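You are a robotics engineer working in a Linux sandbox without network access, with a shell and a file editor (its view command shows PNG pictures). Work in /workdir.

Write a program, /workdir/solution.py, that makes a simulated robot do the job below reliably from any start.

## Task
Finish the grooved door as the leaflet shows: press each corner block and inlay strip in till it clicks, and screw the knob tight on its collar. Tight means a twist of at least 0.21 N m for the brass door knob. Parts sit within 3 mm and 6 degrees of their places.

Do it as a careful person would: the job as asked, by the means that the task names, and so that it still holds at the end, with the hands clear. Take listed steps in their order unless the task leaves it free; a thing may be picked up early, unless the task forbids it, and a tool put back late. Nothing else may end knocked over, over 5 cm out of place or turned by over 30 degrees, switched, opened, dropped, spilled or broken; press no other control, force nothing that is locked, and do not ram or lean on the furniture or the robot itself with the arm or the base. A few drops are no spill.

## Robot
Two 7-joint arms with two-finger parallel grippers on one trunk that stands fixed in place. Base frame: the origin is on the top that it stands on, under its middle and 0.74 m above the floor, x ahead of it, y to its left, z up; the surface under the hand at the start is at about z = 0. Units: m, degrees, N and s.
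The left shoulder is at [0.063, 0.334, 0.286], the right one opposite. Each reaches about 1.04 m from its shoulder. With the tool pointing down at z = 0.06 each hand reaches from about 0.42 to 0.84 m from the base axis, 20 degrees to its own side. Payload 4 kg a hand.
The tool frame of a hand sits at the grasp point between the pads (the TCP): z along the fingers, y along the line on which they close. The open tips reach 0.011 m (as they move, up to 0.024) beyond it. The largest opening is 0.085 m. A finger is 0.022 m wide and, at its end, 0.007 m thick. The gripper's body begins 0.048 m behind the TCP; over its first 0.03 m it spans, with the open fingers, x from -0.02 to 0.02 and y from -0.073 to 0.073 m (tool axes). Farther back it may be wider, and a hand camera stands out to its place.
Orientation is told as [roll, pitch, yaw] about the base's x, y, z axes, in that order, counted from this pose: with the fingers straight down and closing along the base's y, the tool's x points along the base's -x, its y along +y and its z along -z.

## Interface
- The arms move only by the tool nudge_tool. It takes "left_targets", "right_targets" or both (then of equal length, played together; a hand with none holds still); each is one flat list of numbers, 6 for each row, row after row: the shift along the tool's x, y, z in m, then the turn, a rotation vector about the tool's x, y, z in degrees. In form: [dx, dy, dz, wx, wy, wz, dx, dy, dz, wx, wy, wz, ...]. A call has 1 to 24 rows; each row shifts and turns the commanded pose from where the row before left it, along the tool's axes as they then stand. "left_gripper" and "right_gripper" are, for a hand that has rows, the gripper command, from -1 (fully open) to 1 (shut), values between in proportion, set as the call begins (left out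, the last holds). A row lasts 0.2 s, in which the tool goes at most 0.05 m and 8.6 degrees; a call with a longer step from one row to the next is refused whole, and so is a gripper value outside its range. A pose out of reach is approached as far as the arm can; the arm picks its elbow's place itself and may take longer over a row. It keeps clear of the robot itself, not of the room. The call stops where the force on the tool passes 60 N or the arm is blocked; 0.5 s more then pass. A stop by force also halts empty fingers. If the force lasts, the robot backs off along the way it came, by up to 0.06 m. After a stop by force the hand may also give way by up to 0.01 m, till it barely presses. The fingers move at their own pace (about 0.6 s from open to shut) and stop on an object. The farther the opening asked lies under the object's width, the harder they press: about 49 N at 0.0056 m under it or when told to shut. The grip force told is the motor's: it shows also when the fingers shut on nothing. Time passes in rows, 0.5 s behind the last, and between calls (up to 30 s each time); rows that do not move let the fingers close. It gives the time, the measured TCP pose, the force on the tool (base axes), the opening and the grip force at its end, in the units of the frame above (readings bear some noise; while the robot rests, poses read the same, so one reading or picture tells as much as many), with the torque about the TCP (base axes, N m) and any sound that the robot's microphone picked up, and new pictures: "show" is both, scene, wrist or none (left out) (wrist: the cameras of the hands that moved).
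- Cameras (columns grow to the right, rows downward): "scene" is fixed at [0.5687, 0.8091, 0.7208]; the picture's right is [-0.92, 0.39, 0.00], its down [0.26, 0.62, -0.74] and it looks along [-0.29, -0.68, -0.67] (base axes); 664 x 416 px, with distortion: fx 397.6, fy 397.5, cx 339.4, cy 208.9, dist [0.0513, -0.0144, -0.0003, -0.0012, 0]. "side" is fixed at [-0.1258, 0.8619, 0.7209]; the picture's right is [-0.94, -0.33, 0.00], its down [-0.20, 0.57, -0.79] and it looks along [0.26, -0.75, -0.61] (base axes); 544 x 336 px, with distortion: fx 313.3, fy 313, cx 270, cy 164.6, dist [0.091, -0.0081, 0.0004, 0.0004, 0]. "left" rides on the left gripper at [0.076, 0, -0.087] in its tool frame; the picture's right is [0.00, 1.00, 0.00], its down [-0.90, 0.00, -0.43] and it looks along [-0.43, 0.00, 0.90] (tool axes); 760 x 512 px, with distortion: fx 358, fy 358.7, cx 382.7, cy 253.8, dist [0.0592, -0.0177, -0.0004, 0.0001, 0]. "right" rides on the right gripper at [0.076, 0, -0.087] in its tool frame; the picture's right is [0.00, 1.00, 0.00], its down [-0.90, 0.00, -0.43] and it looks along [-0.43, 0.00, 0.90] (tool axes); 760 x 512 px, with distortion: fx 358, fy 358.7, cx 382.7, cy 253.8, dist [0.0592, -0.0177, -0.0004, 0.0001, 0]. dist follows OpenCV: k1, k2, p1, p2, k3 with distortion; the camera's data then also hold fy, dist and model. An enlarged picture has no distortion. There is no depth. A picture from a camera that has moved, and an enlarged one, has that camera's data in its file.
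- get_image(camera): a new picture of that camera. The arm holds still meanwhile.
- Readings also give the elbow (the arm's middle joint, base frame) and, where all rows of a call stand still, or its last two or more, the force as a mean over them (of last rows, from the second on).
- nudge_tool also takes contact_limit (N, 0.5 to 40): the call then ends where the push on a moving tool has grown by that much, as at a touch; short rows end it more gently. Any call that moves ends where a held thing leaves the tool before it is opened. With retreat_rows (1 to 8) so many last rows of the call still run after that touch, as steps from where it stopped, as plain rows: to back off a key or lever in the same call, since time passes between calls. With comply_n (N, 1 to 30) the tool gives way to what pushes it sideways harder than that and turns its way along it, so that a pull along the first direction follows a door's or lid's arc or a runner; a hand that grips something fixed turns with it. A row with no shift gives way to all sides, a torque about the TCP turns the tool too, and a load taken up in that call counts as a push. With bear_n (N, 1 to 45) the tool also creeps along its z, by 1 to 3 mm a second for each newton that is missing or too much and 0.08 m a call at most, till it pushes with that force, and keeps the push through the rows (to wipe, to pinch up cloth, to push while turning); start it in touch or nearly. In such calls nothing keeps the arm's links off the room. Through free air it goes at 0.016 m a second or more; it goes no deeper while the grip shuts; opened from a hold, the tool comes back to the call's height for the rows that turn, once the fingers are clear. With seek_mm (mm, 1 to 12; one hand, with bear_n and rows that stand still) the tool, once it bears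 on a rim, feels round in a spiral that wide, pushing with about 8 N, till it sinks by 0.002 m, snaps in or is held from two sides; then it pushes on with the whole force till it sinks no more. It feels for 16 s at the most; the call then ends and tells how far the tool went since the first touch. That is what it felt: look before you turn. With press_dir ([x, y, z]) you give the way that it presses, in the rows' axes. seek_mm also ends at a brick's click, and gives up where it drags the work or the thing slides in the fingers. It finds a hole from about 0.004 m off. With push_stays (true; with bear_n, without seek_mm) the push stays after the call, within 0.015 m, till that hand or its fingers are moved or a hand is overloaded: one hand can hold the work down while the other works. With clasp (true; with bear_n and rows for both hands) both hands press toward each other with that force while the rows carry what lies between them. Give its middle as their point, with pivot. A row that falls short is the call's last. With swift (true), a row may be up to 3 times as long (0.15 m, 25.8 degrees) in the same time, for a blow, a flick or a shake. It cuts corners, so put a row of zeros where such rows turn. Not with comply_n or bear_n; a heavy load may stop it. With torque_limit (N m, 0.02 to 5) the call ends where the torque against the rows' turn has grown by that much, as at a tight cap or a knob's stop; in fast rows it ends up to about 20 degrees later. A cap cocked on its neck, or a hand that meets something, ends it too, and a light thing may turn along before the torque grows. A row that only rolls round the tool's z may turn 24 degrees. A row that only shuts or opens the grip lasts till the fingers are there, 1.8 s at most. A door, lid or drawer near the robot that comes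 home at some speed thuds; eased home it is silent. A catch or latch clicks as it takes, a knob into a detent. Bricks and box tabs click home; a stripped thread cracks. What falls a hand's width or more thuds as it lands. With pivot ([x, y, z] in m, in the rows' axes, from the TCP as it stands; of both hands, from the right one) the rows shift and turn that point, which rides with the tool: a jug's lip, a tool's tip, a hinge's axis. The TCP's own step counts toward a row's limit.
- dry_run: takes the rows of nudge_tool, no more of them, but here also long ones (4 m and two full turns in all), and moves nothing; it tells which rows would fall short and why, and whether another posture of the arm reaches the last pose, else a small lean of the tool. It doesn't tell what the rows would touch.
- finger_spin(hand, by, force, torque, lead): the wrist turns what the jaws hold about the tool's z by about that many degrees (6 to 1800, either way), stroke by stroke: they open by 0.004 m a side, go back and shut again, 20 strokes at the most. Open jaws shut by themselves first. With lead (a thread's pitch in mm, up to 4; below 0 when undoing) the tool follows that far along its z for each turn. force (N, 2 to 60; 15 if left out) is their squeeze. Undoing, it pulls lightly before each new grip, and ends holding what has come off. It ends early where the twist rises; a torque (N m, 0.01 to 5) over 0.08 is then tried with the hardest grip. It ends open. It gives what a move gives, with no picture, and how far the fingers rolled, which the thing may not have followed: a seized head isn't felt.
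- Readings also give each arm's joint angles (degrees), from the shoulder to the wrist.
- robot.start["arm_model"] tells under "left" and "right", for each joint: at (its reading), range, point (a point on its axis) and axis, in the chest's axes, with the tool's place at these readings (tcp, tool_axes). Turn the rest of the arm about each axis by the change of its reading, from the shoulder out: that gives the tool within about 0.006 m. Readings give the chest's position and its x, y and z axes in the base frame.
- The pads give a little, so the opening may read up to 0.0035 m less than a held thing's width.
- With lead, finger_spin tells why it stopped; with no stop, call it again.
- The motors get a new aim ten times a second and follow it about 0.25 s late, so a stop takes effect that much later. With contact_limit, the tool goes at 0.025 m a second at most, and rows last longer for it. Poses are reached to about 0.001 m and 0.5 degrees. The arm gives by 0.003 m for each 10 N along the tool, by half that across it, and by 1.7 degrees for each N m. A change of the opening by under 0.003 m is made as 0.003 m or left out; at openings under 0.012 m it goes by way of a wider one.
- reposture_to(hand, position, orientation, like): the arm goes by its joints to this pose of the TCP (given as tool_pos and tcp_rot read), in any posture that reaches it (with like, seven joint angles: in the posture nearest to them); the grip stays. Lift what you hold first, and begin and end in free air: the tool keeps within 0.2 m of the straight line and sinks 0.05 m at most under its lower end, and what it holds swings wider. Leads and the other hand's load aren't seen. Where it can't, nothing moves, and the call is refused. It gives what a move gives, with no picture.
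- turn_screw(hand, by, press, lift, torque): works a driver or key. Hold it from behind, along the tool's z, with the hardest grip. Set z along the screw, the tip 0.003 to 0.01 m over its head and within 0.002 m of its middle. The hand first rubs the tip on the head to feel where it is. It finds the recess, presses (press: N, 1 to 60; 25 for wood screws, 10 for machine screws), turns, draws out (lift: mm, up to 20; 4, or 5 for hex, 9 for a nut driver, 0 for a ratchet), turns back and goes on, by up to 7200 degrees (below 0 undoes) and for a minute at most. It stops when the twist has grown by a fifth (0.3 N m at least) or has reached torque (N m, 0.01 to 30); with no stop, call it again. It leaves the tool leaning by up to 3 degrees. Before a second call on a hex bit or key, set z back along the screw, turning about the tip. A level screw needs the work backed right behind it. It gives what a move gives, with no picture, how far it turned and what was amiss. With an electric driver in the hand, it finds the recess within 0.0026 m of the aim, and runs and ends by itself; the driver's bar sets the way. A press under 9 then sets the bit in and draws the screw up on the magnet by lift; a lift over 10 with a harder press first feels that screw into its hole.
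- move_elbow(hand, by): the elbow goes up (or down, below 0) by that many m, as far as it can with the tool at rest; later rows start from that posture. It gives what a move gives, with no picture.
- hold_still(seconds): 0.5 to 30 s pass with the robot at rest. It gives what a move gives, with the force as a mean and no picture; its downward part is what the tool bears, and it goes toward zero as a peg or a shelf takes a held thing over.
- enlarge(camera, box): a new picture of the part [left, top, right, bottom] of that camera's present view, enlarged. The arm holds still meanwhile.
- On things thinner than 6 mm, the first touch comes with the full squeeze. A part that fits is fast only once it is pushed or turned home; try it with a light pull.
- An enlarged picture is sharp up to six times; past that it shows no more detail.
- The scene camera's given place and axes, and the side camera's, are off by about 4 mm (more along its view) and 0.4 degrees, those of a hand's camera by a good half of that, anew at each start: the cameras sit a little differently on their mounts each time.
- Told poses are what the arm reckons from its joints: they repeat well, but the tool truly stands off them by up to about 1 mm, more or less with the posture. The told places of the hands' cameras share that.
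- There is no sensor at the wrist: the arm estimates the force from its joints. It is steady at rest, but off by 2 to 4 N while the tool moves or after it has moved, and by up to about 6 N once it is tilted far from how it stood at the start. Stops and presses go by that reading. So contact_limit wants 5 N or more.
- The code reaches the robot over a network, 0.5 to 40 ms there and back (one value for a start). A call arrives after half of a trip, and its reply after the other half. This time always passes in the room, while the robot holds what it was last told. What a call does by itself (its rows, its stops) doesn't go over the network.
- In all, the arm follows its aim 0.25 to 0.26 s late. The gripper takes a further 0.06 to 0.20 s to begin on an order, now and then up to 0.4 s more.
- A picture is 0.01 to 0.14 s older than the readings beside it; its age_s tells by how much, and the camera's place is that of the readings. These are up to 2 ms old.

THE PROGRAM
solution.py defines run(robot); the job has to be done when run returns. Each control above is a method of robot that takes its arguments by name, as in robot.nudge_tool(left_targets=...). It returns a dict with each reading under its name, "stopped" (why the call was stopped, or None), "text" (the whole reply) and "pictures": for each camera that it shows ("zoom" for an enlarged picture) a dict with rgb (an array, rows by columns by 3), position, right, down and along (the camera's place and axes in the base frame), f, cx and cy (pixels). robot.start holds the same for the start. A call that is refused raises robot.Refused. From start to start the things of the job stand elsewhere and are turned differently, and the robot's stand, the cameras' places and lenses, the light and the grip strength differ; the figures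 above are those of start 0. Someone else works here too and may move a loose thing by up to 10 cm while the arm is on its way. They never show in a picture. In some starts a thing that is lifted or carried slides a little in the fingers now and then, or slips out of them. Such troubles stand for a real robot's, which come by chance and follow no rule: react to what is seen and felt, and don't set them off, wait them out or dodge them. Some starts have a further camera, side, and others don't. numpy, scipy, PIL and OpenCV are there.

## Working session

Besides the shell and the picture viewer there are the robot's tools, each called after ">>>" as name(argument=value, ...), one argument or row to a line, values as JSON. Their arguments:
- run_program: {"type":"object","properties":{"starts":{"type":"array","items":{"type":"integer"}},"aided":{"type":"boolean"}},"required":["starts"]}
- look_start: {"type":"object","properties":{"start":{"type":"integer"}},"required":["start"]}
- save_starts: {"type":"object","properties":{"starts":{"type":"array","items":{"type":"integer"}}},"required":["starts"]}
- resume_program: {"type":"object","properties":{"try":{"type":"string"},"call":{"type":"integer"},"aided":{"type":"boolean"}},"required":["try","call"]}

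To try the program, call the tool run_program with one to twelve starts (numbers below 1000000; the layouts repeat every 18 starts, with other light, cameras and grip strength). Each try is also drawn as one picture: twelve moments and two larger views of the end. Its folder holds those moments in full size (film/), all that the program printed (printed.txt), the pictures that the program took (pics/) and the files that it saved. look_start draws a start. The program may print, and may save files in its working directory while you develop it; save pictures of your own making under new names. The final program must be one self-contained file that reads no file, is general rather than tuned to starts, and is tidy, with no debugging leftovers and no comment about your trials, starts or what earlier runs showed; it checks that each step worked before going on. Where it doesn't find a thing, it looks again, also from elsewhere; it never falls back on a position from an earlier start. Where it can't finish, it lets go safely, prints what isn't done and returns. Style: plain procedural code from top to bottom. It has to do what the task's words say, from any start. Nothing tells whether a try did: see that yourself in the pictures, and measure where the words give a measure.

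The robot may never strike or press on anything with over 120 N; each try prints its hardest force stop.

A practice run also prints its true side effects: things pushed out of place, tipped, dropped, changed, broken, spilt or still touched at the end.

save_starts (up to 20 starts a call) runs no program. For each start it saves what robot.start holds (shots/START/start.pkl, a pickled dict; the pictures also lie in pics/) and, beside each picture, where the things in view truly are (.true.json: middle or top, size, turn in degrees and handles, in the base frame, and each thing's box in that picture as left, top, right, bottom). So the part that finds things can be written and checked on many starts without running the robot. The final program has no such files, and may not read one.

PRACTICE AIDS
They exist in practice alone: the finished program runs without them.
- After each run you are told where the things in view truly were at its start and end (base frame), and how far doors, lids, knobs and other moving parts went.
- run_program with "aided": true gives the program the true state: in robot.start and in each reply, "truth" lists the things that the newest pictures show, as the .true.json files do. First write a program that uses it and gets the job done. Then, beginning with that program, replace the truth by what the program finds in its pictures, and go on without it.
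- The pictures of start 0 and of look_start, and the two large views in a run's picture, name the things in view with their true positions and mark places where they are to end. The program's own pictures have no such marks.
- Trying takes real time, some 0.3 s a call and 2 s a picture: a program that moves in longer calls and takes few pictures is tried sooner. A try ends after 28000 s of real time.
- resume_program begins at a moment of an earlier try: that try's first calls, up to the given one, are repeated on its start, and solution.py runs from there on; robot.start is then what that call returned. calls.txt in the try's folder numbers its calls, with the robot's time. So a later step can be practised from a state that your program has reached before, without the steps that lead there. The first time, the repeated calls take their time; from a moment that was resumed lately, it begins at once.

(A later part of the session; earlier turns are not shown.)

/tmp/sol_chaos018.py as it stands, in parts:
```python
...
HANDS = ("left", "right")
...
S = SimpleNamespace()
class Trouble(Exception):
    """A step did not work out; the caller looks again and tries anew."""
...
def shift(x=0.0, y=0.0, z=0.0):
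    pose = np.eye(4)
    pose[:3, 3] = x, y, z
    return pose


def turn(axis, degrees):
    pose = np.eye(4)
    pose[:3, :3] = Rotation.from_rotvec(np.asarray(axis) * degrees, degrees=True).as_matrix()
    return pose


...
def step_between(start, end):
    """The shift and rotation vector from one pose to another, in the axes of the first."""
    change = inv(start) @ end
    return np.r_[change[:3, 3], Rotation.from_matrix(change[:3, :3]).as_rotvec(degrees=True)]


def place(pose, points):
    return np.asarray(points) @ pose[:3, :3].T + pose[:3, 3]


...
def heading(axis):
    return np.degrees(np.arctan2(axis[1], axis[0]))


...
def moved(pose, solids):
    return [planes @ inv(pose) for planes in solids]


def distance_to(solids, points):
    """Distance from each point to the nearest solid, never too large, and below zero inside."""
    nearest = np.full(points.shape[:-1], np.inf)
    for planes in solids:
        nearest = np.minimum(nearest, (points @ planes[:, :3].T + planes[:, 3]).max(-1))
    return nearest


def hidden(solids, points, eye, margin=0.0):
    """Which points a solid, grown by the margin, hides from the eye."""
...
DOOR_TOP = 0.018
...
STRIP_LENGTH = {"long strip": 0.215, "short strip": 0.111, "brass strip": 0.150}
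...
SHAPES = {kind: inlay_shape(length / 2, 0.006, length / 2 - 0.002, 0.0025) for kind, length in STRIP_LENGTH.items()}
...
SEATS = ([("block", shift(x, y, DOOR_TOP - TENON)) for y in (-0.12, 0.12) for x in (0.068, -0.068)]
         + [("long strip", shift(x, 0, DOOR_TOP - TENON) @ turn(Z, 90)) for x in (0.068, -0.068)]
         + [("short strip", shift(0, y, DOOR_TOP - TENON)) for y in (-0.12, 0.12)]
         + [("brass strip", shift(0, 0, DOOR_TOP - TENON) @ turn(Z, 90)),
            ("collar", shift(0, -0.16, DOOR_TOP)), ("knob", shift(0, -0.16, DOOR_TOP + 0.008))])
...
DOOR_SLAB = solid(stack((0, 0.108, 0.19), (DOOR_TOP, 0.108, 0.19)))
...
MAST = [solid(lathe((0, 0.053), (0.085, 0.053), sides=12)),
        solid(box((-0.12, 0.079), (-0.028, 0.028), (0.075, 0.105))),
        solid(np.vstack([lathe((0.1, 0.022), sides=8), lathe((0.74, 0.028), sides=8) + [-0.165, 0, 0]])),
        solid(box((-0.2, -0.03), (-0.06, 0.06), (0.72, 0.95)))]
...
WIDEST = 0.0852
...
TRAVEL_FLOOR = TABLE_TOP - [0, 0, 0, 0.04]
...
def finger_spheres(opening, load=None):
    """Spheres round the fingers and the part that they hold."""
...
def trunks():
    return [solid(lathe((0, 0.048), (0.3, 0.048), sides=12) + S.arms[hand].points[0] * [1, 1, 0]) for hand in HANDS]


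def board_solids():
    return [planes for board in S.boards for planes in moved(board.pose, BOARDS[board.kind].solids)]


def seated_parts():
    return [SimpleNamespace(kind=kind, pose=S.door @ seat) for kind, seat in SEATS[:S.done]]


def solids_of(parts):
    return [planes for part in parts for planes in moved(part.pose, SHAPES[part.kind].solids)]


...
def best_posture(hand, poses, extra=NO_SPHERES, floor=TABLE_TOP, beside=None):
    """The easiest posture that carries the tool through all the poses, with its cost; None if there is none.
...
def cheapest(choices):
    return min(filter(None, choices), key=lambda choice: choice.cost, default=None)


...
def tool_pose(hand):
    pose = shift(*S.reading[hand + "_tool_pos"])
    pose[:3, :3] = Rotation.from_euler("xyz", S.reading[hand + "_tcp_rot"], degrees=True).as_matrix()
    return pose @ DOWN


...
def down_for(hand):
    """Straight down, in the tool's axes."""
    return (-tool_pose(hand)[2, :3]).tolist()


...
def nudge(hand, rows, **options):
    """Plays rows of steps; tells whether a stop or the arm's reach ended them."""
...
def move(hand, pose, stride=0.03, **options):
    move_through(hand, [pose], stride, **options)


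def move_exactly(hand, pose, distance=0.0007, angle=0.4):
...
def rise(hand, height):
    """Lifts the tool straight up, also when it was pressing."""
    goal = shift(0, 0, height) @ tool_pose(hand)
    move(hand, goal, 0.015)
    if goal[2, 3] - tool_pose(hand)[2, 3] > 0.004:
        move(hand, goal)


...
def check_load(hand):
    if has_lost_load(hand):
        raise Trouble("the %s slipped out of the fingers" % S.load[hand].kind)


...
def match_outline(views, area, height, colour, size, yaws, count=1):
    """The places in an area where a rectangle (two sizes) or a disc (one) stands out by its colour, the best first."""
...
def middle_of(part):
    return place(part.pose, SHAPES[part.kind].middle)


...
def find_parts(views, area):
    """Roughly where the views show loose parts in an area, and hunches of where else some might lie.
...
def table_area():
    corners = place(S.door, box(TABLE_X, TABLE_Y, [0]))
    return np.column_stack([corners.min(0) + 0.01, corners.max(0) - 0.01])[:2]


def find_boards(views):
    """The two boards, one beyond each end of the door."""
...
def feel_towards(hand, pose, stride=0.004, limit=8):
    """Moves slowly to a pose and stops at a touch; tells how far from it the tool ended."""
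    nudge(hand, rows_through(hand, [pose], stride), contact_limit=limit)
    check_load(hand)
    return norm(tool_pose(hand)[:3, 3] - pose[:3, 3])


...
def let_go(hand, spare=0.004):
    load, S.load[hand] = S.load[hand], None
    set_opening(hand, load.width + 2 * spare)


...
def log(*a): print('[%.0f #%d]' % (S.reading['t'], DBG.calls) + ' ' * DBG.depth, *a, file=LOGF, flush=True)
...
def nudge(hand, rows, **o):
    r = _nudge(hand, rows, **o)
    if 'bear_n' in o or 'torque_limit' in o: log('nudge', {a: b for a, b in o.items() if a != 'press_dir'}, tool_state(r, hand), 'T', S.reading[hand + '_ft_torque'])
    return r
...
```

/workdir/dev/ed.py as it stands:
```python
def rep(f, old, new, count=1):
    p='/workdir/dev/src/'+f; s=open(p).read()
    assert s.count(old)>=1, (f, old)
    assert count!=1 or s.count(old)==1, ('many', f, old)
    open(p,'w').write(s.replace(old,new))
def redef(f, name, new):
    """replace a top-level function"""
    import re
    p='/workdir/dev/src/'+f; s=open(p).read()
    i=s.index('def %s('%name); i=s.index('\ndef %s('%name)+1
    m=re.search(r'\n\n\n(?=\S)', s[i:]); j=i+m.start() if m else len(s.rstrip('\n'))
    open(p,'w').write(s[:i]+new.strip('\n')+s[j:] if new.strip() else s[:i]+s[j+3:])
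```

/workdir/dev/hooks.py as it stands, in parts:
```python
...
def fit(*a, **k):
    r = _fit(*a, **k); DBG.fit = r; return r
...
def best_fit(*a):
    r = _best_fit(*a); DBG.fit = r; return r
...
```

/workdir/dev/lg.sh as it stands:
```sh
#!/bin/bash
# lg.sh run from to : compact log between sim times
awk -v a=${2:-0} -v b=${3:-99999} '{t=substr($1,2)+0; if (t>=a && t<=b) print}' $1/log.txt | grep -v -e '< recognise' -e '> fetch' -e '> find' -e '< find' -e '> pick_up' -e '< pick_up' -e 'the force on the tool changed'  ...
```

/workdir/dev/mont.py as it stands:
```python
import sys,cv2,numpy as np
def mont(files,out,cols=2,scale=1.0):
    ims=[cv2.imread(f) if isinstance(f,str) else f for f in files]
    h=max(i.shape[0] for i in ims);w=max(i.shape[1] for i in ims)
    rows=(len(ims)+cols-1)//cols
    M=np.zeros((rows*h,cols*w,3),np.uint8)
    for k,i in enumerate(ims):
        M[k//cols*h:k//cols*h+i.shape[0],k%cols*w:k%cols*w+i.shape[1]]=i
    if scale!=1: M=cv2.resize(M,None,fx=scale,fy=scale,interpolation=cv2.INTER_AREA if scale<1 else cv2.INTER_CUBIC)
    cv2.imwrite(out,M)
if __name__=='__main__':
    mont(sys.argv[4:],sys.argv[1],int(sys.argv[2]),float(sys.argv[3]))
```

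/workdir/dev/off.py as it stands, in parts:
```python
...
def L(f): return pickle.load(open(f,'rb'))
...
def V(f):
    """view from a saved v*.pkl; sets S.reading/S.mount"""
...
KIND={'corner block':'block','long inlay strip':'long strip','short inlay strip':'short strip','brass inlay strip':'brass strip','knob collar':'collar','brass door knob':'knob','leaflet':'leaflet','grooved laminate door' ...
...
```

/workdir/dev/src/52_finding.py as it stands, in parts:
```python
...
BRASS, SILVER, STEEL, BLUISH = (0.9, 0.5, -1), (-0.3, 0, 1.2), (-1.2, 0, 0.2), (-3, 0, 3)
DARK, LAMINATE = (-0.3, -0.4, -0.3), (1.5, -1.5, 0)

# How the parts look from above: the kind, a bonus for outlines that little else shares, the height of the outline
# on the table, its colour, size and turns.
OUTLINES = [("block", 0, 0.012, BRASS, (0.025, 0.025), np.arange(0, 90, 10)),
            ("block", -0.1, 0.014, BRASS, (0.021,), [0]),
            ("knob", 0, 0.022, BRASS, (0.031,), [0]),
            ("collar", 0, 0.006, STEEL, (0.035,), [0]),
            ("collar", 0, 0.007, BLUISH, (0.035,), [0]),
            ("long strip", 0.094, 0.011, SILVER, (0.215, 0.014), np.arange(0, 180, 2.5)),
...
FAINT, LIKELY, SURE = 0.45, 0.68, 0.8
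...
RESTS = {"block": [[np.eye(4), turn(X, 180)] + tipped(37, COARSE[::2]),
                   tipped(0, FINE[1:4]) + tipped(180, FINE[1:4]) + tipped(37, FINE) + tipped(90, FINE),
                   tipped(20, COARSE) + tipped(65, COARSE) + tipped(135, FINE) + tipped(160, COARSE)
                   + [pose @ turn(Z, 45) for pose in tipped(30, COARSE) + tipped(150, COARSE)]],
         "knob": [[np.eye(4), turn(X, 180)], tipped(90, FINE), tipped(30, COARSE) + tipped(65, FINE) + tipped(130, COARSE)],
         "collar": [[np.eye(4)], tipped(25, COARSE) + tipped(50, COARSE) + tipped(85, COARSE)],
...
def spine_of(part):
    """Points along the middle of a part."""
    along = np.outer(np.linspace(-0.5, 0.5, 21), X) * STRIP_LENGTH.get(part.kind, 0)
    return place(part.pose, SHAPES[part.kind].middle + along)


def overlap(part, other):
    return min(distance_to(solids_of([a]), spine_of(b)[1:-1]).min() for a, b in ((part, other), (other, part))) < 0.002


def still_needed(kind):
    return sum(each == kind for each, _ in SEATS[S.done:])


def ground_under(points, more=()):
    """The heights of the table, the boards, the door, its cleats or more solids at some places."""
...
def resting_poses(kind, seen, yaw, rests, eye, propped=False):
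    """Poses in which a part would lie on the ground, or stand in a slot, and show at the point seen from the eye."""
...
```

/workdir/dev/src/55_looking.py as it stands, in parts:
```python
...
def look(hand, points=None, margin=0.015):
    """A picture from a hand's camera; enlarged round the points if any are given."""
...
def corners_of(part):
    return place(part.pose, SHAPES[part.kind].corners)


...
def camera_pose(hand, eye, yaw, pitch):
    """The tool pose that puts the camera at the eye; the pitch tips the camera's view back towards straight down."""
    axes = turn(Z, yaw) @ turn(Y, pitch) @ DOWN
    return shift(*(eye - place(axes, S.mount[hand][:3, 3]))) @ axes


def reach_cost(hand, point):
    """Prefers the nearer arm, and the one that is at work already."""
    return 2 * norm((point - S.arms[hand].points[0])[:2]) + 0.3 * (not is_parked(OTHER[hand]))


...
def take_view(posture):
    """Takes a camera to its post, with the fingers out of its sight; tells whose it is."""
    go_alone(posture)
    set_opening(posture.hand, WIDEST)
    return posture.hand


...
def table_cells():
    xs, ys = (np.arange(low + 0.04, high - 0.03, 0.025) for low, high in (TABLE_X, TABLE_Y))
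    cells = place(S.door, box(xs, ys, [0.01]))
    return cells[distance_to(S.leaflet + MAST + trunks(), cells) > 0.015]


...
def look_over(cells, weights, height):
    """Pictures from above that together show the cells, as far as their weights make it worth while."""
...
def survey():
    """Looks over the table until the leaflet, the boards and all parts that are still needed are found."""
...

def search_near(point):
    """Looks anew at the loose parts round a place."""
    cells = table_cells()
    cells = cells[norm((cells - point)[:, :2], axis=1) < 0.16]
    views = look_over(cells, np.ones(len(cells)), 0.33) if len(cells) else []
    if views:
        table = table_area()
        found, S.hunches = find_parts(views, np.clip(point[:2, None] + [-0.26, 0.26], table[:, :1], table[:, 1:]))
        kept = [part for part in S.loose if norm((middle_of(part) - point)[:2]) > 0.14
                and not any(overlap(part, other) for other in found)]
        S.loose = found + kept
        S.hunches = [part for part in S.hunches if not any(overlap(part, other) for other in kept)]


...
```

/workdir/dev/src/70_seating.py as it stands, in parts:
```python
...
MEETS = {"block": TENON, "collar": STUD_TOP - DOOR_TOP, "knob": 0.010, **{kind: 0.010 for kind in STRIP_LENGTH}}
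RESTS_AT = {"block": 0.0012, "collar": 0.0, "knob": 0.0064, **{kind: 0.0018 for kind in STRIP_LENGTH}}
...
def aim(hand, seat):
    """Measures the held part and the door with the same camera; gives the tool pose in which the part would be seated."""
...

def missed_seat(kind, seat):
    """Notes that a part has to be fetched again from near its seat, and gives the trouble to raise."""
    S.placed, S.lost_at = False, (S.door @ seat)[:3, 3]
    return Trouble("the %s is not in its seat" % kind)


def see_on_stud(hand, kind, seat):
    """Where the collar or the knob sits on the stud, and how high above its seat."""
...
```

```bash
cd /workdir && cat dev/t6.py | head -50; cat dev/par.sh; cat dev/trec.py
```

```text
exec(open('/workdir/dev/off.py').read())
def P(x): return '%s %s'%((x[:3,3]*1e3).round(1),Rotation.from_matrix(x[:3,:3]).as_euler('xyz',degrees=True).round(1))
for ns in ((217,),(218,),(220,),(228,),(228,226),(228,227),(225,226),(230,231)):
    vs=[V('runs/017_start52/v%03d.pkl'%n) for n in ns]
    part=SimpleNamespace(kind='short strip',seen=np.array([0.2743,-0.0962,0.0068]),yaw=52)
    t=time.time(); r=recognise('short strip',part,vs); f=SimpleNamespace(kind='short strip',pose=r.pose)
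    print(ns,P(r.pose),middle_of(f),'share %.2f score %.0f'%(r.share,r.score),r.propped,bridge('short strip',part.seen,52),'%.1f'%(time.time()-t))
print([ (t['name'],t['centre'],t.get('tilt'),t.get('turn')) for t in vs[0].truth if 'short in' in t['name']])
#!/bin/bash
export OMP_NUM_THREADS=1 OPENBLAS_NUM_THREADS=1; cd /workdir
(python3 $1 0 > /tmp/a.txt 2>&1 &  python3 $1 1 > /tmp/b.txt 2>&1; wait); cat /tmp/a.txt /tmp/b.txt
exec(open('/workdir/dev/off.py').read())
half=int(sys.argv[1]); only=sys.argv[2:] 
if not os.path.exists('/tmp/exlist.pkl'):
    lst=[]; seen=set()
    for d in sorted(glob.glob('runs/01[26-9]_start*')+glob.glob('runs/0[2-9]?_start*')):
        for f in sorted(glob.glob(d+'/v*.pkl')):
            x=L(f)
            if not x['tag'].endswith('examine') or not x['truth']: continue
            v=V(f); ts=[t for t in v.truth if KIND[t['name']] in SHAPES]
            if not ts: continue
            dist=lambda t: norm(project(v,np.array([t['centre']]))[0][0]-np.array(v.rgb.shape[1::-1])/2)
            t=min(ts,key=dist)
            key=(d,t['name'],tuple(np.round(np.array(t['centre'][:2])/0.02)),t['tilt']//10)
            if dist(t)>130 or key in seen or hidden(v.blockers,np.array([t['centre']]),v.eye,0.008)[0]: continue
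            seen.add(key); lst.append((f,t))
    pickle.dump(lst,open('/tmp/exlist.pkl','wb'))
lst=L('/tmp/exlist.pkl'); bad=0; n=0; t0=time.time()
for i,(f,t) in enumerate(lst):
    kind=KIND[t['name']]
    if i%2!=half or (only and kind.split()[-1] not in only): continue
    odd=t['tilt'] not in (0,37) and kind not in STRIP_LENGTH
    v=V(f); rng=np.random.default_rng(i)
    for rep in range(4 if odd else 1):
        yaw=t['yaw']+(90 if t['size'][1]>t['size'][0]*2 else 0)
        part=SimpleNamespace(kind=kind,seen=np.array(t['centre'])+[*rng.normal(0,0.003 if odd else 0.002,2),0.003],yaw=yaw+rng.normal(0,1.2 if kind in STRIP_LENGTH else 5)+(rng.uniform(0,90) if odd else 0))
        r=recognise(kind,part,[v]); e=(place(r.pose,SHAPES[kind].middle)-t['centre'])*1e3; tilt=lean(r.pose[:3,2])
        if kind=='collar': tilt=min(tilt,180-tilt); t['tilt']=min(t['tilt'],180-t['tilt'])
        ok=np.abs(e).max()<2.2 and abs(tilt-t['tilt'])<5 and r.share>0.5; n+=1; bad+=not ok
        if not ok: print(f[5:],kind,'tilt',t['tilt'],'->%.0f'%tilt,e.round(1),'share %.2f'%r.share)
print('n',n,'bad',bad,'%.0fs'%(time.time()-t0))
```

```bash
cd /workdir && cat > dev/tfind.py <<'EOF'
exec(open('/workdir/dev/off.py').read())
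half=int(sys.argv[1]); mode=sys.argv[2] if len(sys.argv)>2 else 'door'
def groups():
    out=[]
    for d in sorted(glob.glob('runs/01[678]_start*')+glob.glob('runs/02[3-9]_start*')+glob.glob('runs/0[3-9]?_start*')):
        cur=[]; last=None
        for f in sorted(glob.glob(d+'/v*.pkl')):
            x=L(f); t=x['tag']
            if t.endswith(('search_near','survey')) and (not cur or t==last): cur.append((f,x['truth'],x['S']['done'],x['S']['door']))
            else:
                if cur: out.append((last,cur))
                cur=[(f,x['truth'],x['S']['done'],x['S']['door'])] if t.endswith(('search_near','survey')) else []
            last=t
        if cur: out.append((last,cur))
    res=[]
    for tag,g in out:
        T=[]
        for f,tr,done,door in g[::-1]:
            for t in tr:
                k=KIND[t['name']]
                if k in SHAPES and not any(o['kind']==k and norm(np.subtract(o['centre'],t['centre']))<0.006 for o in T): T.append(dict(t,kind=k))
        done,door=g[-1][2:]
        T=[t for t in T if not any(k==t['kind'] and norm((door@s)[:2,3]-t['centre'][:2])<0.004 for k,s in SEATS[:done])]
        for t in T:
            p=place(inv(door),t['centre']); t['ondoor']=abs(p[0])<0.13 and abs(p[1])<0.21
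        res.append(dict(tag=tag.split('/')[-1],files=[x[0] for x in g],truth=T,done=done))
    return res
if not os.path.exists('/tmp/groups.pkl'): pickle.dump(groups(),open('/tmp/groups.pkl','wb'))
G=L('/tmp/groups.pkl')
sel=[]; seen=set()
for g in G:
    if not g['truth']: continue
    od=[t for t in g['truth'] if t['ondoor']]
    key=(g['files'][0].split('/')[1],g['tag'],tuple((t['kind'],round(t['centre'][0],2)) for t in od),g['done'])
    if mode=='door' and (not od or key in seen): continue
    if mode=='rest' and (od or key in seen): continue
    seen.add(key); sel.append(g)
if mode=='rest': sel=sel[::3]
stat=np.zeros(4,int); t0=time.time()
for i,g in enumerate(sel):
    if i%2!=half: continue
    vs=[V(f) for f in g['files'][:12]]; S.not_there=[]
    if not S.boards: S.boards=find_boards(vs)
    table=table_area()
    if g['tag']=='survey': area=table; T=g['truth']
    else:
        c=np.mean([v.eye for v in vs],0); od=[t for t in g['truth'] if t['ondoor']]
        if od: c=np.array(od[0]['centre'])
        area=np.clip(c[:2,None]+[-0.26,0.26],table[:,:1],table[:,1:]); T=[t for t in g['truth'] if norm(np.subtract(t['centre'],c)[:2])<0.1 or t['ondoor']]
    parts,hunches=find_parts(vs,area)
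    def match(p,t): return p.kind==t['kind'] and norm((middle_of(p)-t['centre'])[:2])<0.014 or {p.kind,t['kind']}=={'block','knob'} and norm((middle_of(p)-t['centre'])[:2])<0.014
    msg=[]
    for t in T:
        a=[p for p in parts if match(p,t)]; b=[p for p in hunches if match(p,t)]
        stat[0 if a else 1 if b else 2]+=1
        if not a or (t['ondoor'] and 'strip' in t['kind']):
            m=(a or b or [None])[0]
            msg.append('%s%s z%.0f t%d %s'%(t['kind'],'*'*t['ondoor'],t['centre'][2]*1e3,t['tilt'],'MISSED' if not m else ('ok' if a else 'hunch#%d'%[h for h in hunches if h.kind==m.kind].index(m))+' %.2f e%.0f'%(m.merit,1e3*norm((middle_of(m)-t['centre'])[:2]))))
    for p in parts:
        if not any(match(p,t) for t in g['truth']): stat[3]+=1; msg.append('FALSE %s %s %.2f'%(p.kind,middle_of(p)[:2].round(3),p.merit))
    if msg: print(g['files'][0][5:-4],g['tag'][:6],len(vs),'done',g['done'],'|',' | '.join(msg))
print('found/hunch/missed/false',stat,'%.0fs'%(time.time()-t0))
EOF
export OMP_NUM_THREADS=1 OPENBLAS_NUM_THREADS=1
time python3 - <<'EOF'
import sys; sys.argv=['x','5']
exec(open('/workdir/dev/tfind.py').read())
print(len(G),len(sel))
EOF
cat > dev/par.sh <<'EOF'
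#!/bin/bash
export OMP_NUM_THREADS=1 OPENBLAS_NUM_THREADS=1; cd /workdir; s=$1; shift
(python3 $s 0 "$@" > /tmp/a.txt 2>&1 &  python3 $s 1 "$@" > /tmp/b.txt 2>&1; wait); cat /tmp/a.txt /tmp/b.txt
EOF
time dev/par.sh dev/tfind.py door
```

```text
found/hunch/missed/false [0 0 0 0] 0s
297 53
017_start51/v027 search 2 done 1 | FALSE collar [ 0.453 -0.148] 0.69
Traceback (most recent call last):
  File "/workdir/dev/tfind.py", line 58, in <module>
    msg.append('%s%s z%.0f t%d %s'%(t['kind'],'*'*t['ondoor'],t['centre'][2]*1e3,t['tilt'],'MISSED' if not m else ('ok' if a else 'hunch#%d'%[h for h in hunches if h.kind==m.kind].index(m))+' %.2f e%.0f'%(m.merit,1e3*norm((middle_of(m)-t['centre'])[:2]))))
                                              ~~~^~~~~~~~~~~~
TypeError: can't multiply sequence by non-int of type 'numpy.bool'
017_start52/v160 search 2 done 3 | FALSE collar [0.353 0.195] 0.71
Traceback (most recent call last):
  File "/workdir/dev/tfind.py", line 58, in <module>
    msg.append('%s%s z%.0f t%d %s'%(t['kind'],'*'*t['ondoor'],t['centre'][2]*1e3,t['tilt'],'MISSED' if not m else ('ok' if a else 'hunch#%d'%[h for h in hunches if h.kind==m.kind].index(m))+' %.2f e%.0f'%(m.merit,1e3*norm((middle_of(m)-t['centre'])[:2]))))
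                                              ~~~^~~~~~~~~~~~
TypeError: can't multiply sequence by non-int of type 'numpy.bool'
real	0m36.885s
user	0m4.794s
sys	0m11.763s

real	0m9.012s
user	0m11.083s
sys	0m0.372s
```

```bash
cd /workdir && sed -i "s/'\*'\*t\['ondoor'\]/'*'*int(t['ondoor'])/" dev/tfind.py && time dev/par.sh dev/tfind.py door
```

```text
017_start51/v027 search 2 done 1 | FALSE collar [ 0.453 -0.148] 0.69
017_start52/v215 search 2 done 7 | short strip* z23 t94 ok 0.92 e4
017_start54/v106 search 2 done 5 | long strip* z24 t90 ok 0.92 e2 | FALSE knob [ 0.217 -0.108] 0.89
017_start54/v137 search 2 done 7 | short strip* z24 t90 ok 0.92 e2
017_start56/v157 search 2 done 8 | brass strip* z24 t90 ok 0.92 e0
017_start66/v019 search 2 done 0 | FALSE collar [ 0.478 -0.071] 0.69
018_start69/v125 survey 12 done 8 | brass strip* z34 t173 MISSED
018_start71/v106 search 2 done 4 | long strip* z24 t90 ok 0.95 e2 | FALSE knob [0.268 0.039] 0.92 | FALSE long strip [0.254 0.15 ] 0.75 | FALSE short strip [0.331 0.023] 0.69
018_start71/v175 search 2 done 8 | brass strip* z34 t53 MISSED | FALSE knob [0.268 0.262] 0.81
018_start73/v093 survey 12 done 5 | long strip* z32 t3 MISSED
018_start74/v101 search 2 done 7 | short strip* z6 t90 ok 0.85 e2
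018_start77/v116 survey 12 done 5 | long strip* z31 t94 MISSED
018_start79/v046 search 2 done 3 | FALSE knob [ 0.172 -0.367] 0.86 | FALSE long strip [ 0.307 -0.25 ] 0.80 | FALSE long strip [ 0.156 -0.248] 0.71
018_start79/v092 search 2 done 4 | long strip* z27 t4 ok 0.79 e3 | long strip* z24 t55 ok 0.77 e2 | FALSE knob [ 0.168 -0.362] 0.93
018_start82/v108 search 2 done 4 | long strip* z24 t90 ok 0.99 e2 | FALSE knob [0.267 0.041] 0.86 | FALSE long strip [0.255 0.152] 0.73
018_start84/v139 survey 12 done 7 | short strip* z29 t90 MISSED
018_start86/v073 survey 12 done 4 | long strip* z32 t89 MISSED
Traceback (most recent call last):
  File "/workdir/dev/tfind.py", line 58, in <module>
    msg.append('%s%s z%.0f t%d %s'%(t['kind'],'*'*int(t['ondoor']),t['centre'][2]*1e3,t['tilt'],'MISSED' if not m else ('ok' if a else 'hunch#%d'%[h for h in hunches if h.kind==m.kind].index(m))+' %.2f e%.0f'%(m.merit,1e3*norm((middle_of(m)-t['centre'])[:2]))))
                                                                                                                                                  ~~~~~~~~~~~~~~~~~~~~~~~~~~~~~~~~~~~~~~~~~~~~^^^
ValueError: The truth value of an array with more than one element is ambiguous. Use a.any() or a.all()
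017_start52/v160 search 2 done 3 | FALSE collar [0.353 0.195] 0.71
017_start52/v241 survey 12 done 7 | short strip* z23 t56 ok 0.77 e1
017_start54/v087 search 2 done 4 | long strip* z24 t90 ok 0.92 e3 | FALSE long strip [0.222 0.   ] 0.69
017_start54/v124 search 2 done 6 | short strip* z27 t135 ok 0.81 e2
017_start54/v157 search 2 done 8 | brass strip* z24 t53 ok 0.93 e2
017_start56/v139 search 2 done 7 | short strip* z23 t88 ok 0.87 e5
017_start68/v089 search 2 done 3 | FALSE collar [0.433 0.405] 0.68
018_start69/v120 search 2 done 8 | brass strip* z34 t173 MISSED | FALSE knob [ 0.399 -0.009] 0.79
018_start70/v075 search 2 done 4 | long strip* z14 t74 ok 0.91 e5 | FALSE collar [0.432 0.428] 0.68
018_start71/v143 search 2 done 6 | short strip* z24 t90 ok 0.85 e2
018_start71/v180 survey 12 done 8 | brass strip* z34 t53 MISSED
018_start73/v088 search 2 done 5 | long strip* z32 t3 MISSED | FALSE knob [0.391 0.261] 0.87 | FALSE short strip [0.303 0.127] 0.71
018_start77/v036 search 2 done 1 | FALSE long strip [0.448 0.076] 0.70
018_start77/v104 search 2 done 4 | long strip* z31 t95 MISSED | FALSE knob [0.271 0.043] 0.89 | FALSE long strip [0.254 0.152] 0.71 | FALSE long strip [0.406 0.15 ] 0.70
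018_start79/v027 search 2 done 1 | FALSE collar [ 0.355 -0.504] 0.71
018_start79/v070 search 2 done 4 | long strip* z26 t0 ok 0.82 e3 | FALSE knob [ 0.175 -0.137] 0.92 | FALSE long strip [ 0.154 -0.253] 0.78
018_start79/v108 survey 12 done 5 | long strip* z36 t0 MISSED
018_start82/v092 search 2 done 3 | FALSE knob [0.27 0.04] 0.93
018_start84/v129 search 2 done 7 | short strip* z29 t90 MISSED | FALSE collar [0.304 0.129] 0.71
018_start86/v068 search 2 done 4 | long strip* z32 t89 MISSED | FALSE knob [ 0.267 -0.06 ] 0.89 | FALSE long strip [0.272 0.051] 0.72 | FALSE long strip [0.253 0.051] 0.71 | FALSE short strip [0.382 0.356] 0.69
018_start86/v134 search 2 done 4 | long strip* z32 t89 MISSED | long strip* z35 t8 ok 0.75 e2 | FALSE knob [0.267 0.162] 0.93 | FALSE long strip [0.273 0.052] 0.74
found/hunch/missed/false [33  0  8 22] 46s
real	1m20.225s
user	1m59.827s
sys	0m4.558s
```

```bash
cd /workdir
sed -i "s/\[h for h in hunches if h.kind==m.kind\].index(m)/[id(h) for h in hunches if h.kind==m.kind].index(id(m))/" dev/tfind.py
(time dev/par.sh dev/tfind.py rest) 2>&1 | tail -40 | cut -c1-220
```

```text
017_start51/v042 search 2 done 2 | FALSE knob [ 0.269 -0.012] 0.93 | FALSE long strip [0.303 0.331] 0.77 | FALSE short strip [0.362 0.384] 0.70
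017_start52/v185 search 2 done 5 | FALSE brass strip [0.317 0.288] 0.70 | FALSE collar [0.436 0.429] 0.70
017_start56/v027 search 2 done 1 | short strip z6 t90 hunch#0 0.57 e2 | FALSE long strip [ 0.398 -0.053] 0.68
017_start68/v042 search 2 done 1 | FALSE collar [ 0.178 -0.302] 0.72
018_start74/v135 search 2 done 10 | FALSE knob [0.27  0.264] 0.76
018_start81/v149 search 2 done 10 | FALSE knob [0.27  0.038] 0.78
018_start82/v124 search 2 done 5 | FALSE knob [0.269 0.279] 0.89
found/hunch/missed/false [99  1  0 10] 109s
016_start40/v028 search 2 done 1 | FALSE collar [ 0.453 -0.203] 0.71
016_start42/v009 survey 9 done 0 | short strip z14 t0 hunch#0 0.77 e4 | FALSE short strip [0.45  0.145] 0.80
017_start52/v039 search 2 done 2 | short strip z6 t90 hunch#0 0.66 e4 | FALSE knob [ 0.221 -0.033] 0.93
017_start55/v067 search 2 done 1 | FALSE knob [0.386 0.026] 0.86 | FALSE short strip [0.215 0.141] 0.70
017_start56/v082 search 2 done 6 | FALSE collar [ 0.454 -0.106] 0.73
017_start58/v059 search 3 done 2 | FALSE knob [ 0.252 -0.076] 0.84 | FALSE collar [ 0.273 -0.098] 0.81
018_start71/v036 search 2 done 1 | FALSE short strip [0.213 0.143] 0.69
018_start75/v047 search 2 done 2 | FALSE knob [ 0.221 -0.112] 0.88 | FALSE long strip [0.272 0.242] 0.70 | FALSE short strip [ 0.281 -0.13 ] 0.69
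018_start84/v115 search 2 done 6 | FALSE collar [0.404 0.006] 0.71
found/hunch/missed/false [85  2  0 13] 99s

real	1m49.348s
user	3m15.059s
sys	0m11.134s
```

```bash
cd /workdir && cat > /tmp/e.py <<'EOF'
exec(open('/workdir/dev/ed.py').read())
redef('52_finding.py','find_parts','''
def is_seated_part(kind, seen, yaw, eye):
    """Whether an outline seen from the eye is that of seated parts of the same metal."""
    points = seen + np.outer(np.linspace(-0.5, 0.5, 21), turn(Z, yaw)[:3, 0]) * STRIP_LENGTH.get(kind, 0)
    points += (eye - points) * (DOOR_TOP + 0.008 - seen[2]) / (eye[2] - seen[2])
    alike = [part for part in seated_parts() if (part.kind in SILVER_KINDS) == (kind in SILVER_KINDS)]
    return (distance_to(solids_of(alike), points) < 0.003).mean() > 0.5


def find_parts(views, area, known=()):
    """Roughly where the views show loose parts in an area, besides the known ones, and hunches of where else some might lie.

    Places at which a close look found nothing count for less.
    """
    candidates = []
    for (kind, bonus, height, colour, size, yaws), lift in product(OUTLINES, (0, 0.012, 0.024) if S.done else (0, 0.012)):
        for match in match_outline(views, area, height + lift, colour, size, yaws, 7) if still_needed(kind) else ():
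            seen, yaw = match.pose[:3, 3] + (height + lift) * Z, heading(match.pose[:3, 0])
            eye = min((view.eye for view in views), key=lambda eye: norm(eye - seen))
            pose = resting_poses(kind, seen, yaw, [np.eye(4)], eye)[0]
            merit = match.response + bonus - 3.5 * lift * (ground_under(seen)[0] == 0)
            part = SimpleNamespace(kind=kind, pose=pose, seen=seen, yaw=yaw, merit=merit, failures=0)
            part.merit -= 0.15 * sum(other.kind == kind and overlap(part, other) for other in S.not_there)
            if part.merit > FAINT and not is_seated_part(kind, seen, yaw, eye):
                candidates.append(part)
    parts, hunches = [], []
    for part in sorted(candidates, key=lambda part: -part.merit):
        rivals = [other for other in hunches if other.kind == part.kind]
        counted = parts + list(known) * bool(part.merit < SURE)
        if not any(overlap(part, other) for other in parts + list(known) + rivals):
            if part.merit > LIKELY and sum(other.kind == part.kind for other in counted) < still_needed(part.kind):
                parts.append(part)
            elif len(rivals) < 3:
                hunches.append(part)
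    return parts, hunches
''')
rep('52_finding.py','''DARK, LAMINATE = (-0.3, -0.4, -0.3), (1.5, -1.5, 0)
''','''DARK, LAMINATE = (-0.3, -0.4, -0.3), (1.5, -1.5, 0)
SILVER_KINDS = ("long strip", "short strip", "collar")
''')
EOF
python3 /tmp/e.py && dev/par.sh dev/tfind.py door | cut -c1-220
```

```text
017_start51/v027 search 2 done 1 | FALSE collar [ 0.454 -0.149] 0.73
017_start52/v215 search 2 done 7 | short strip* z23 t94 ok 0.93 e2
017_start54/v106 search 2 done 5 | long strip* z24 t90 ok 0.94 e1
017_start54/v137 search 2 done 7 | short strip* z24 t90 ok 0.92 e2
017_start56/v157 search 2 done 8 | brass strip* z24 t90 ok 0.96 e1
017_start66/v019 search 2 done 0 | FALSE collar [ 0.478 -0.071] 0.69
018_start69/v125 survey 12 done 8 | brass strip* z34 t173 ok 0.89 e9
018_start71/v106 search 2 done 4 | long strip* z24 t90 ok 0.95 e2 | FALSE long strip [0.254 0.15 ] 0.75 | FALSE short strip [0.331 0.023] 0.69
018_start71/v175 search 2 done 8 | brass strip* z34 t53 ok 0.94 e4
018_start73/v093 survey 12 done 5 | long strip* z32 t3 ok 0.92 e8
018_start74/v101 search 2 done 7 | short strip* z6 t90 ok 0.85 e2
018_start77/v116 survey 12 done 5 | long strip* z31 t94 ok 0.76 e10
018_start79/v046 search 2 done 3 | FALSE long strip [ 0.307 -0.25 ] 0.80 | FALSE long strip [ 0.156 -0.248] 0.71
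018_start79/v092 search 2 done 4 | long strip* z27 t4 ok 0.93 e4 | long strip* z24 t55 ok 0.77 e2
018_start82/v108 search 2 done 4 | long strip* z24 t90 ok 0.99 e2 | FALSE long strip [0.255 0.152] 0.73
018_start84/v139 survey 12 done 7 | short strip* z29 t90 ok 0.85 e2
018_start86/v073 survey 12 done 4 | long strip* z32 t89 ok 0.93 e7
018_start86/v141 survey 12 done 4 | long strip* z32 t89 ok 0.84 e5 | long strip* z35 t8 hunch#2 0.52 e4
found/hunch/missed/false [64  1  0  7] 117s
017_start52/v160 search 2 done 3 | FALSE collar [0.353 0.195] 0.71
017_start52/v241 survey 12 done 7 | short strip* z23 t56 ok 0.77 e1
017_start54/v087 search 2 done 4 | long strip* z24 t90 ok 0.98 e3 | FALSE long strip [0.222 0.   ] 0.69
017_start54/v124 search 2 done 6 | short strip* z27 t135 ok 0.82 e3
017_start54/v157 search 2 done 8 | brass strip* z24 t53 ok 0.93 e2
017_start56/v139 search 2 done 7 | short strip* z23 t88 ok 0.87 e5
017_start68/v089 search 2 done 3 | FALSE collar [0.433 0.405] 0.68
018_start69/v120 search 2 done 8 | brass strip* z34 t173 ok 0.93 e2
018_start70/v075 search 2 done 4 | long strip* z14 t74 ok 0.91 e5 | FALSE collar [0.432 0.428] 0.68
018_start71/v143 search 2 done 6 | short strip* z24 t90 ok 0.89 e2
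018_start71/v180 survey 12 done 8 | brass strip* z34 t53 ok 0.92 e3
018_start73/v088 search 2 done 5 | long strip* z32 t3 ok 0.83 e8
018_start77/v036 search 2 done 1 | FALSE long strip [ 0.36  -0.099] 0.74 | FALSE long strip [0.448 0.076] 0.69
018_start77/v104 search 2 done 4 | long strip* z31 t95 ok 0.93 e8 | FALSE long strip [0.254 0.152] 0.71
018_start79/v027 search 2 done 1 | FALSE collar [ 0.352 -0.507] 0.71
018_start79/v070 search 2 done 4 | long strip* z26 t0 ok 0.93 e3 | FALSE long strip [ 0.154 -0.253] 0.78
018_start79/v108 survey 12 done 5 | long strip* z36 t0 MISSED
018_start84/v129 search 2 done 7 | short strip* z29 t90 ok 0.94 e1 | FALSE collar [ 0.475 -0.071] 0.68
018_start86/v068 search 2 done 4 | long strip* z32 t89 ok 0.97 e1 | FALSE long strip [0.272 0.051] 0.72 | FALSE short strip [0.382 0.356] 0.69
018_start86/v134 search 2 done 4 | long strip* z32 t89 MISSED | long strip* z35 t8 ok 0.82 e7 | FALSE long strip [0.273 0.052] 0.74 | FALSE short strip [0.388 0.215] 0.70
found/hunch/missed/false [39  0  2 14] 69s
```

```bash
cd /workdir && cat > /tmp/e.py <<'EOF'
exec(open('/workdir/dev/ed.py').read())
redef('52_finding.py','recognise','''
def recognise(kind, part, views):
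    """Fits a kind of part to close views of a roughly known one, trying the ways in which it can lie."""
    blockers = moved(S.door, [DOOR_SLAB]) + board_solids() + S.leaflet
    best = SimpleNamespace(share=0.0, score=-np.inf)
    for rests in RESTS[kind]:
        propped = rests is RESTS[kind][-1]
        raised = [0.003 * len(views), 12, 12] if propped else [0.0003, 1.2, 1.2]
        for guess in resting_poses(kind, part.seen, part.yaw, rests, views[0].eye, propped):
            result = fit(SHAPES[kind], guess, views, [0.006, 0.004, *raised, 3 if kind in STRIP_LENGTH else 12],
                         [0.002, 0.001, 0.0005, 0.0005 if views[1:] else 0.00025], turn(Z, part.yaw), blockers)
        if best.share > 0.7:
            break
    return best
''') if 0 else None
redef('52_finding.py','recognise','''
def recognise(kind, part, views):
    """Fits a kind of part to close views of a roughly known one, trying the ways in which it can lie."""
    blockers = moved(S.door, [DOOR_SLAB]) + board_solids() + S.leaflet
    best = SimpleNamespace(share=0.0, score=-np.inf)
    for rests in RESTS[kind]:
        propped = rests is RESTS[kind][-1]
        raised = [0.003 * len(views), 12, 12] if propped else [0.0003, 1.2, 1.2]
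        result = best_fit(SHAPES[kind], resting_poses(kind, part.seen, part.yaw, rests, views[0].eye, propped), views,
                          [0.006, 0.004, *raised, 3 if kind in STRIP_LENGTH else 12],
                          [0.002, 0.001, 0.0005, 0.0005 if views[1:] else 0.00025], turn(Z, part.yaw), blockers)
        result.kind, result.propped = kind, propped
        if result.score > best.score + 6 and result.share > best.share + 0.1 * propped \\
                and not any(overlap(result, other) for other in seated_parts()):
            best = result
        if best.share > 0.7:
            break
    return best
''')
redef('55_looking.py','plan_look','''
def plan_look(target, nearest, yaws):
    """The posture in which an empty hand's camera best sees the target, from as near as there is room; or None.

    The tool is turned to one of the yaws, by preference to an early one.
    """
    for distance in nearest + np.array([0, 0.07, 0.14, 0.21]):
        choices = []
        for hand, (rank, yaw), (slant, pitch) in product(HANDS, enumerate(yaws), ((20, 0), (15, 20), (35, 0), (0, 15), (45, -15))):
            eye = target + place(turn(Z, yaw) @ turn(Y, -slant), [0, 0, distance])
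            if S.load[hand] or hidden(S.leaflet + MAST + trunks(), target[None] + 0.01 * Z, eye, 0.005)[0]:
                continue
            posture = best_posture(hand, [camera_pose(hand, eye, yaw, pitch)], finger_spheres(WIDEST), TRAVEL_FLOOR)
            if posture:
                posture.cost += 0.15 * (rank // 2) + 0.02 * abs(slant - 20) + reach_cost(hand, target)
                choices.append(posture)
        if choices:
            return cheapest(choices)
''')
redef('55_looking.py','look_at','')
redef('55_looking.py','search_near','''
def search_near(point):
    """Looks anew at the loose parts round a place."""
    cells = table_cells()
    cells = cells[norm((cells - point)[:, :2], axis=1) < 0.16]
    views = look_over(cells, np.ones(len(cells)), 0.33) if len(cells) else []
    if views:
        table, farther = table_area(), [part for part in S.loose if norm((middle_of(part) - point)[:2]) > 0.14]
        found, S.hunches = find_parts(views, np.clip(point[:2, None] + [-0.26, 0.26], table[:, :1], table[:, 1:]), farther)
        S.loose = found + farther
''')
redef('55_looking.py','examine','''
def examine(part):
    """Takes a close look at a roughly known part; tells whether it is there, and then notes just how it lies.

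    A part that is propped up, or has given trouble before, is looked at from the other side as well.
    """
    def identify(views):
        kinds = ("block", "knob") if part.kind in ("block", "knob") else (part.kind,)
        return max((recognise(kind, part, views) for kind in kinds), key=lambda result: result.score)

    turns = (90, 270, 60, 240, 120, 300, 30, 210, 150, 330, 0, 180) if part.kind in STRIP_LENGTH else range(0, 360, 45)
    post = plan_look(middle_of(part), 0.21, part.yaw + np.array(turns))
    if not post:
        return False
    view = look(take_view(post), corners_of(part), 0.025)
    found = identify([view])
    if found.share > 0.35 and (found.propped or part.failures > 1):
        part.seen = middle_of(found)
        opposite = plan_look(part.seen, 0.21, heading(view.tool[:3, 0]) + np.array([0, 20, -20, 45, -45, 90, -90]))
        if opposite:
            both = identify([view, look(take_view(opposite), corners_of(found), 0.025)])
            found = both if both.share > 0.5 or found.propped else found
    if found.share < 0.5:
        return False
    part.kind, part.pose, part.propped = found.kind, found.pose, found.propped
    part.view, part.seen, part.merit = view, middle_of(found), 1.0
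    return True
''')
redef('55_looking.py','find','''
def find(kind, near):
    """A loose part of a kind, closely examined: one that lies on the door, or else the nearest to a place.

    A part that has gone missing might lie in the way, so it is looked for first.
    """
    def rank(part):
        on_door = distance_to(moved(S.door, [DOOR_SLAB]), spine_of(part) * [1, 1, 0]).min() < 0.001
        return norm(middle_of(part) - near) + part.failures - 3 * on_door

    surveyed = False
    for _ in range(16):
        if S.lost_at is not None:
            point, S.lost_at = S.lost_at, None
            search_near(point)
        known = sorted((part for part in S.loose if part.kind == kind), key=rank)
        hunches = [part for part in S.hunches if part.kind == kind] if len(known) < still_needed(kind) else []
        if len(known) < still_needed(kind) and not hunches and not surveyed:
            survey()
            surveyed = True
            continue
        if not hunches + known:
            break
        part = (hunches + known)[0]
        part.failures += 1
        is_there = examine(part)
        S.loose, S.hunches = ([other for other in parts if other is not part] for parts in (S.loose, S.hunches))
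        if is_there:
            S.loose = [part] + [other for other in S.loose if norm(middle_of(other) - middle_of(part)) > 0.0105]
            if part.kind == kind:
                return part
        else:
            S.not_there.append(part)
            S.lost_at = middle_of(part) if part.merit > SURE else None
    raise Trouble("no %s was found" % kind)
''')
redef('70_seating.py','check_collar','''
def check_collar(seat):
    post = plan_look((S.door @ seat)[:3, 3], 0.19, np.arange(0, 360, 45))
    if not post:
        raise Trouble("no camera can get a view of the stud")
    if see_on_stud(take_view(post), "collar", seat)[1] > 0.004:
        raise missed_seat("collar", seat)
''')
EOF
python3 /tmp/e.py && grep -n "look_at" dev/src/*.py dev/hooks.py; dev/build.sh dev >/dev/null; grep -v '^\[.*< see\|< aim' runs/018_start79/log.txt | grep -n -e 'long strip' | head -5;  W=170 dev/lg.sh runs/018_start86 470 640 | head -70
```

```text
5:[41 #25] < survey -> None P([ 229.7 -250.    -0. ]|[-0.  0. -0.]) boards 2 knob[ 0.038 -0.505] block[ 0.366 -0.711] block[ 0.074 -0.577] block[ 0.358 -0.653] collar[ 0.2   -0.643] brass strip[0.24  0.086] block[ 0.292 -0.651] long strip[0.294 0.163] short strip[ 0.033 -0.217] long strip[0.245 0.041] short strip[ 0.032 -0.673] (cpu 13.6)
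139:[407 #288] > fit_part long strip P([68.  0. 12.]|[ 0.  0. 90.])
140:[419 #293]  < recognise -> {pose=P([ 302.  -250.1   31.8]|[163.5  -0.5  89.9]) share=0.4390 count=132 kind=long strip}  
141:[422 #295]  < recognise -> {pose=P([ 304.7 -249.1   12.5]|[-0.2  0.4 90.3]) share=0.4045 count=165 kind=long strip}  
142:[422 #295]  < examine -> False {kind=long strip pose=P([ 307.4 -250.4   12. ]|[ 0.  0. 90.]) merit=0.7946} v65 (cpu 1.5)
[586 #371] < take_posture left [ -4.8149 6.5305 2.9333 111.0232 -2.0945 61.1082 19.8871] -> None 
[589 #372] < take_posture left [-43.3298 1.3609 1.4667 120.1464 2.0111 57.5164 -32.4257] -> None 
[593 #373] < take_posture left [-81.8447 -3.8086 0. 129.2696 6.1166 53.9246 -84.7386] -> None 
[603 #378] < take_posture left [ 14.8762 18.0302 -23.65 106.4369 9.0091 58.4049 50.0285] -> None 
[607 #379] < take_posture left [ 62.4523 1.5605 0. 124.0738 -5.7818 52.5097 69.9569] -> None 
[615 #384] < take_posture left [-64.5286 36.2006 -5. 75.4812 -10.4031 83.8865 154.8848] -> None 
[618 #385] < take_posture left [-92.4571 16.3011 -30. 112.8624 2.7939 66.973 156.8695] -> None 
[636 #394] < take_posture right [ -3.459 -5.4177 -20.8 131.1133 -13.4993 56.0383 104.2659] -> None 
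[639 #395] < take_posture right [ 37.182 -1.4354 -10.4 129.4266 -14.8986 56.5766 114.2318] -> None 
```

```bash
cd /workdir && cat > /tmp/e.py <<'EOF'
exec(open('/workdir/dev/ed.py').read())
redef('70_seating.py','insert','''
def line_up(hand, seat):
    """Brings the held part to just above its seat; gives the tool pose in which it would be seated."""
    above, goal = shift(0, 0, MEETS[S.load[hand].kind] + 0.004), aim(hand, seat)
    move(hand, shift(0, 0, 0.02) @ above @ goal)
    if feel_towards(hand, above @ goal, 0.005, 10) < 0.004:
        for attempt in range(1, 4):
            move_exactly(hand, above @ goal, 0.0004, 0.25)
            last, goal = goal, aim(hand, seat)
            change = step_between(last, goal)
            if norm(change[:3]) < 0.0008 * attempt and norm(change[3:]) < 1 + attempt / 2:
                move_exactly(hand, above @ goal, 0.0004, 0.25)
                return goal
    raise missed_seat(S.load[hand].kind, seat)


def insert(hand, seat):
    """Lowers the held part into its seat until it rests, and lets it go."""
    kind = S.load[hand].kind

    def is_in():
        return S.snaps or tool_pose(hand)[2, 3] - goal[2, 3] < RESTS_AT[kind] + 0.0018

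    for _ in range(2):
        goal = line_up(hand, seat)
        feel_towards(hand, shift(0, 0, RESTS_AT[kind] - 0.003) @ goal, 0.002, 12)
        if not is_in():
            nudge(hand, [np.zeros(6)] * 3, bear_n=10, seek_mm=3, press_dir=down_for(hand))
            check_load(hand)
        if is_in():
            let_go(hand)
            rise(hand, 0.03)
            return
        rise(hand, MEETS[kind] + 0.03)
    raise missed_seat(kind, seat)
''')
redef('70_seating.py','missed_seat','')
rep('70_seating.py','''def line_up(''','''def missed_seat(kind, seat):
    """Notes that a part is not in its seat and that the place needs a new look; gives the trouble to raise."""
    S.placed, S.lost_at = False, (S.door @ seat)[:3, 3]
    return Trouble("the %s is not in its seat" % kind)


def line_up(''')
EOF
python3 /tmp/e.py
python3 - <<'EOF'
import glob,re,numpy as np
rounds=[]
for d in sorted(glob.glob('/workdir/runs/01[678]_start*')):
    seq=[]
    for l in open(d+'/log.txt'):
        if '> insert' in l: seq=[]; rounds.append((d[-11:],l[:12],seq))
        m=re.search(r'< aim -> P\(\[(.*?)\]\|\[(.*?)\]\)',l)
        if m and rounds: seq.append(np.array((m.group(1)+' '+m.group(2)).split(),float))
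        if 'feel_towards' in l: seq=[]
from collections import Counter
print(Counter(len(s) for _,_,s in rounds))
for d,t,s in rounds:
    if len(s)>=3: print(d,t,[ (round(float(np.linalg.norm((b-a)[:3])),1), round(float(np.abs(((b-a)[3:]+180)%360-180).max()),1)) for a,b in zip(s,s[1:])]) if len(s)>=4 or np.linalg.norm((s[-1]-s[-2])[:3])>0.8 else 0
EOF
```

```text
Counter({2: 184, 3: 59, 4: 15, 1: 2})
016_start42 [461 #354]   [(1.8, 0.1), (1.0, 0.0), (0.4, 0.1)]
016_start44 [384 #278]   [(3.0, 0.6), (1.6, 0.2), (4.0, 2.0)]
016_start44 [490 #355]   [(2.7, 1.4), (2.8, 1.3), (2.3, 1.5)]
016_start47 [567 #393]   [(2.7, 0.9), (2.5, 1.2), (0.3, 0.1)]
016_start49 [246 #191]   [(1.3, 1.2), (1.9, 0.5), (0.2, 0.2)]
016_start49 [447 #352]   [(2.0, 0.7), (2.4, 0.8), (3.9, 1.3)]
017_start53 [146 #83]  > [(0.9, 0.3), (1.3, 0.3), (0.3, 0.1)]
017_start54 [186 #104]   [(0.9, 0.3), (0.8, 0.3)]
017_start54 [820 #523]   [(1.6, 2.5), (1.2, 1.3), (1.5, 1.5)]
018_start69 [802 #537]   [(4.0, 1.5), (1.3, 0.3), (0.4, 0.3)]
018_start71 [479 #302]   [(0.9, 0.7), (0.8, 0.1)]
018_start71 [1108 #729]  [(3.2, 1.6), (3.0, 1.5), (3.0, 1.5)]
018_start79 [570 #381]   [(0.9, 2.4), (1.7, 1.9), (0.9, 2.5)]
018_start79 [741 #464]   [(7.3, 6.3), (4.2, 0.8), (2.3, 0.8)]
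018_start84 [772 #503]   [(0.9, 0.3), (2.4, 1.0), (2.2, 0.9)]
018_start86 [784 #470]   [(2.9, 7.6), (3.3, 8.4), (1.5, 6.0)]
018_start86 [863 #530]   [(1.0, 3.7), (2.4, 5.1), (1.6, 5.1)]
```

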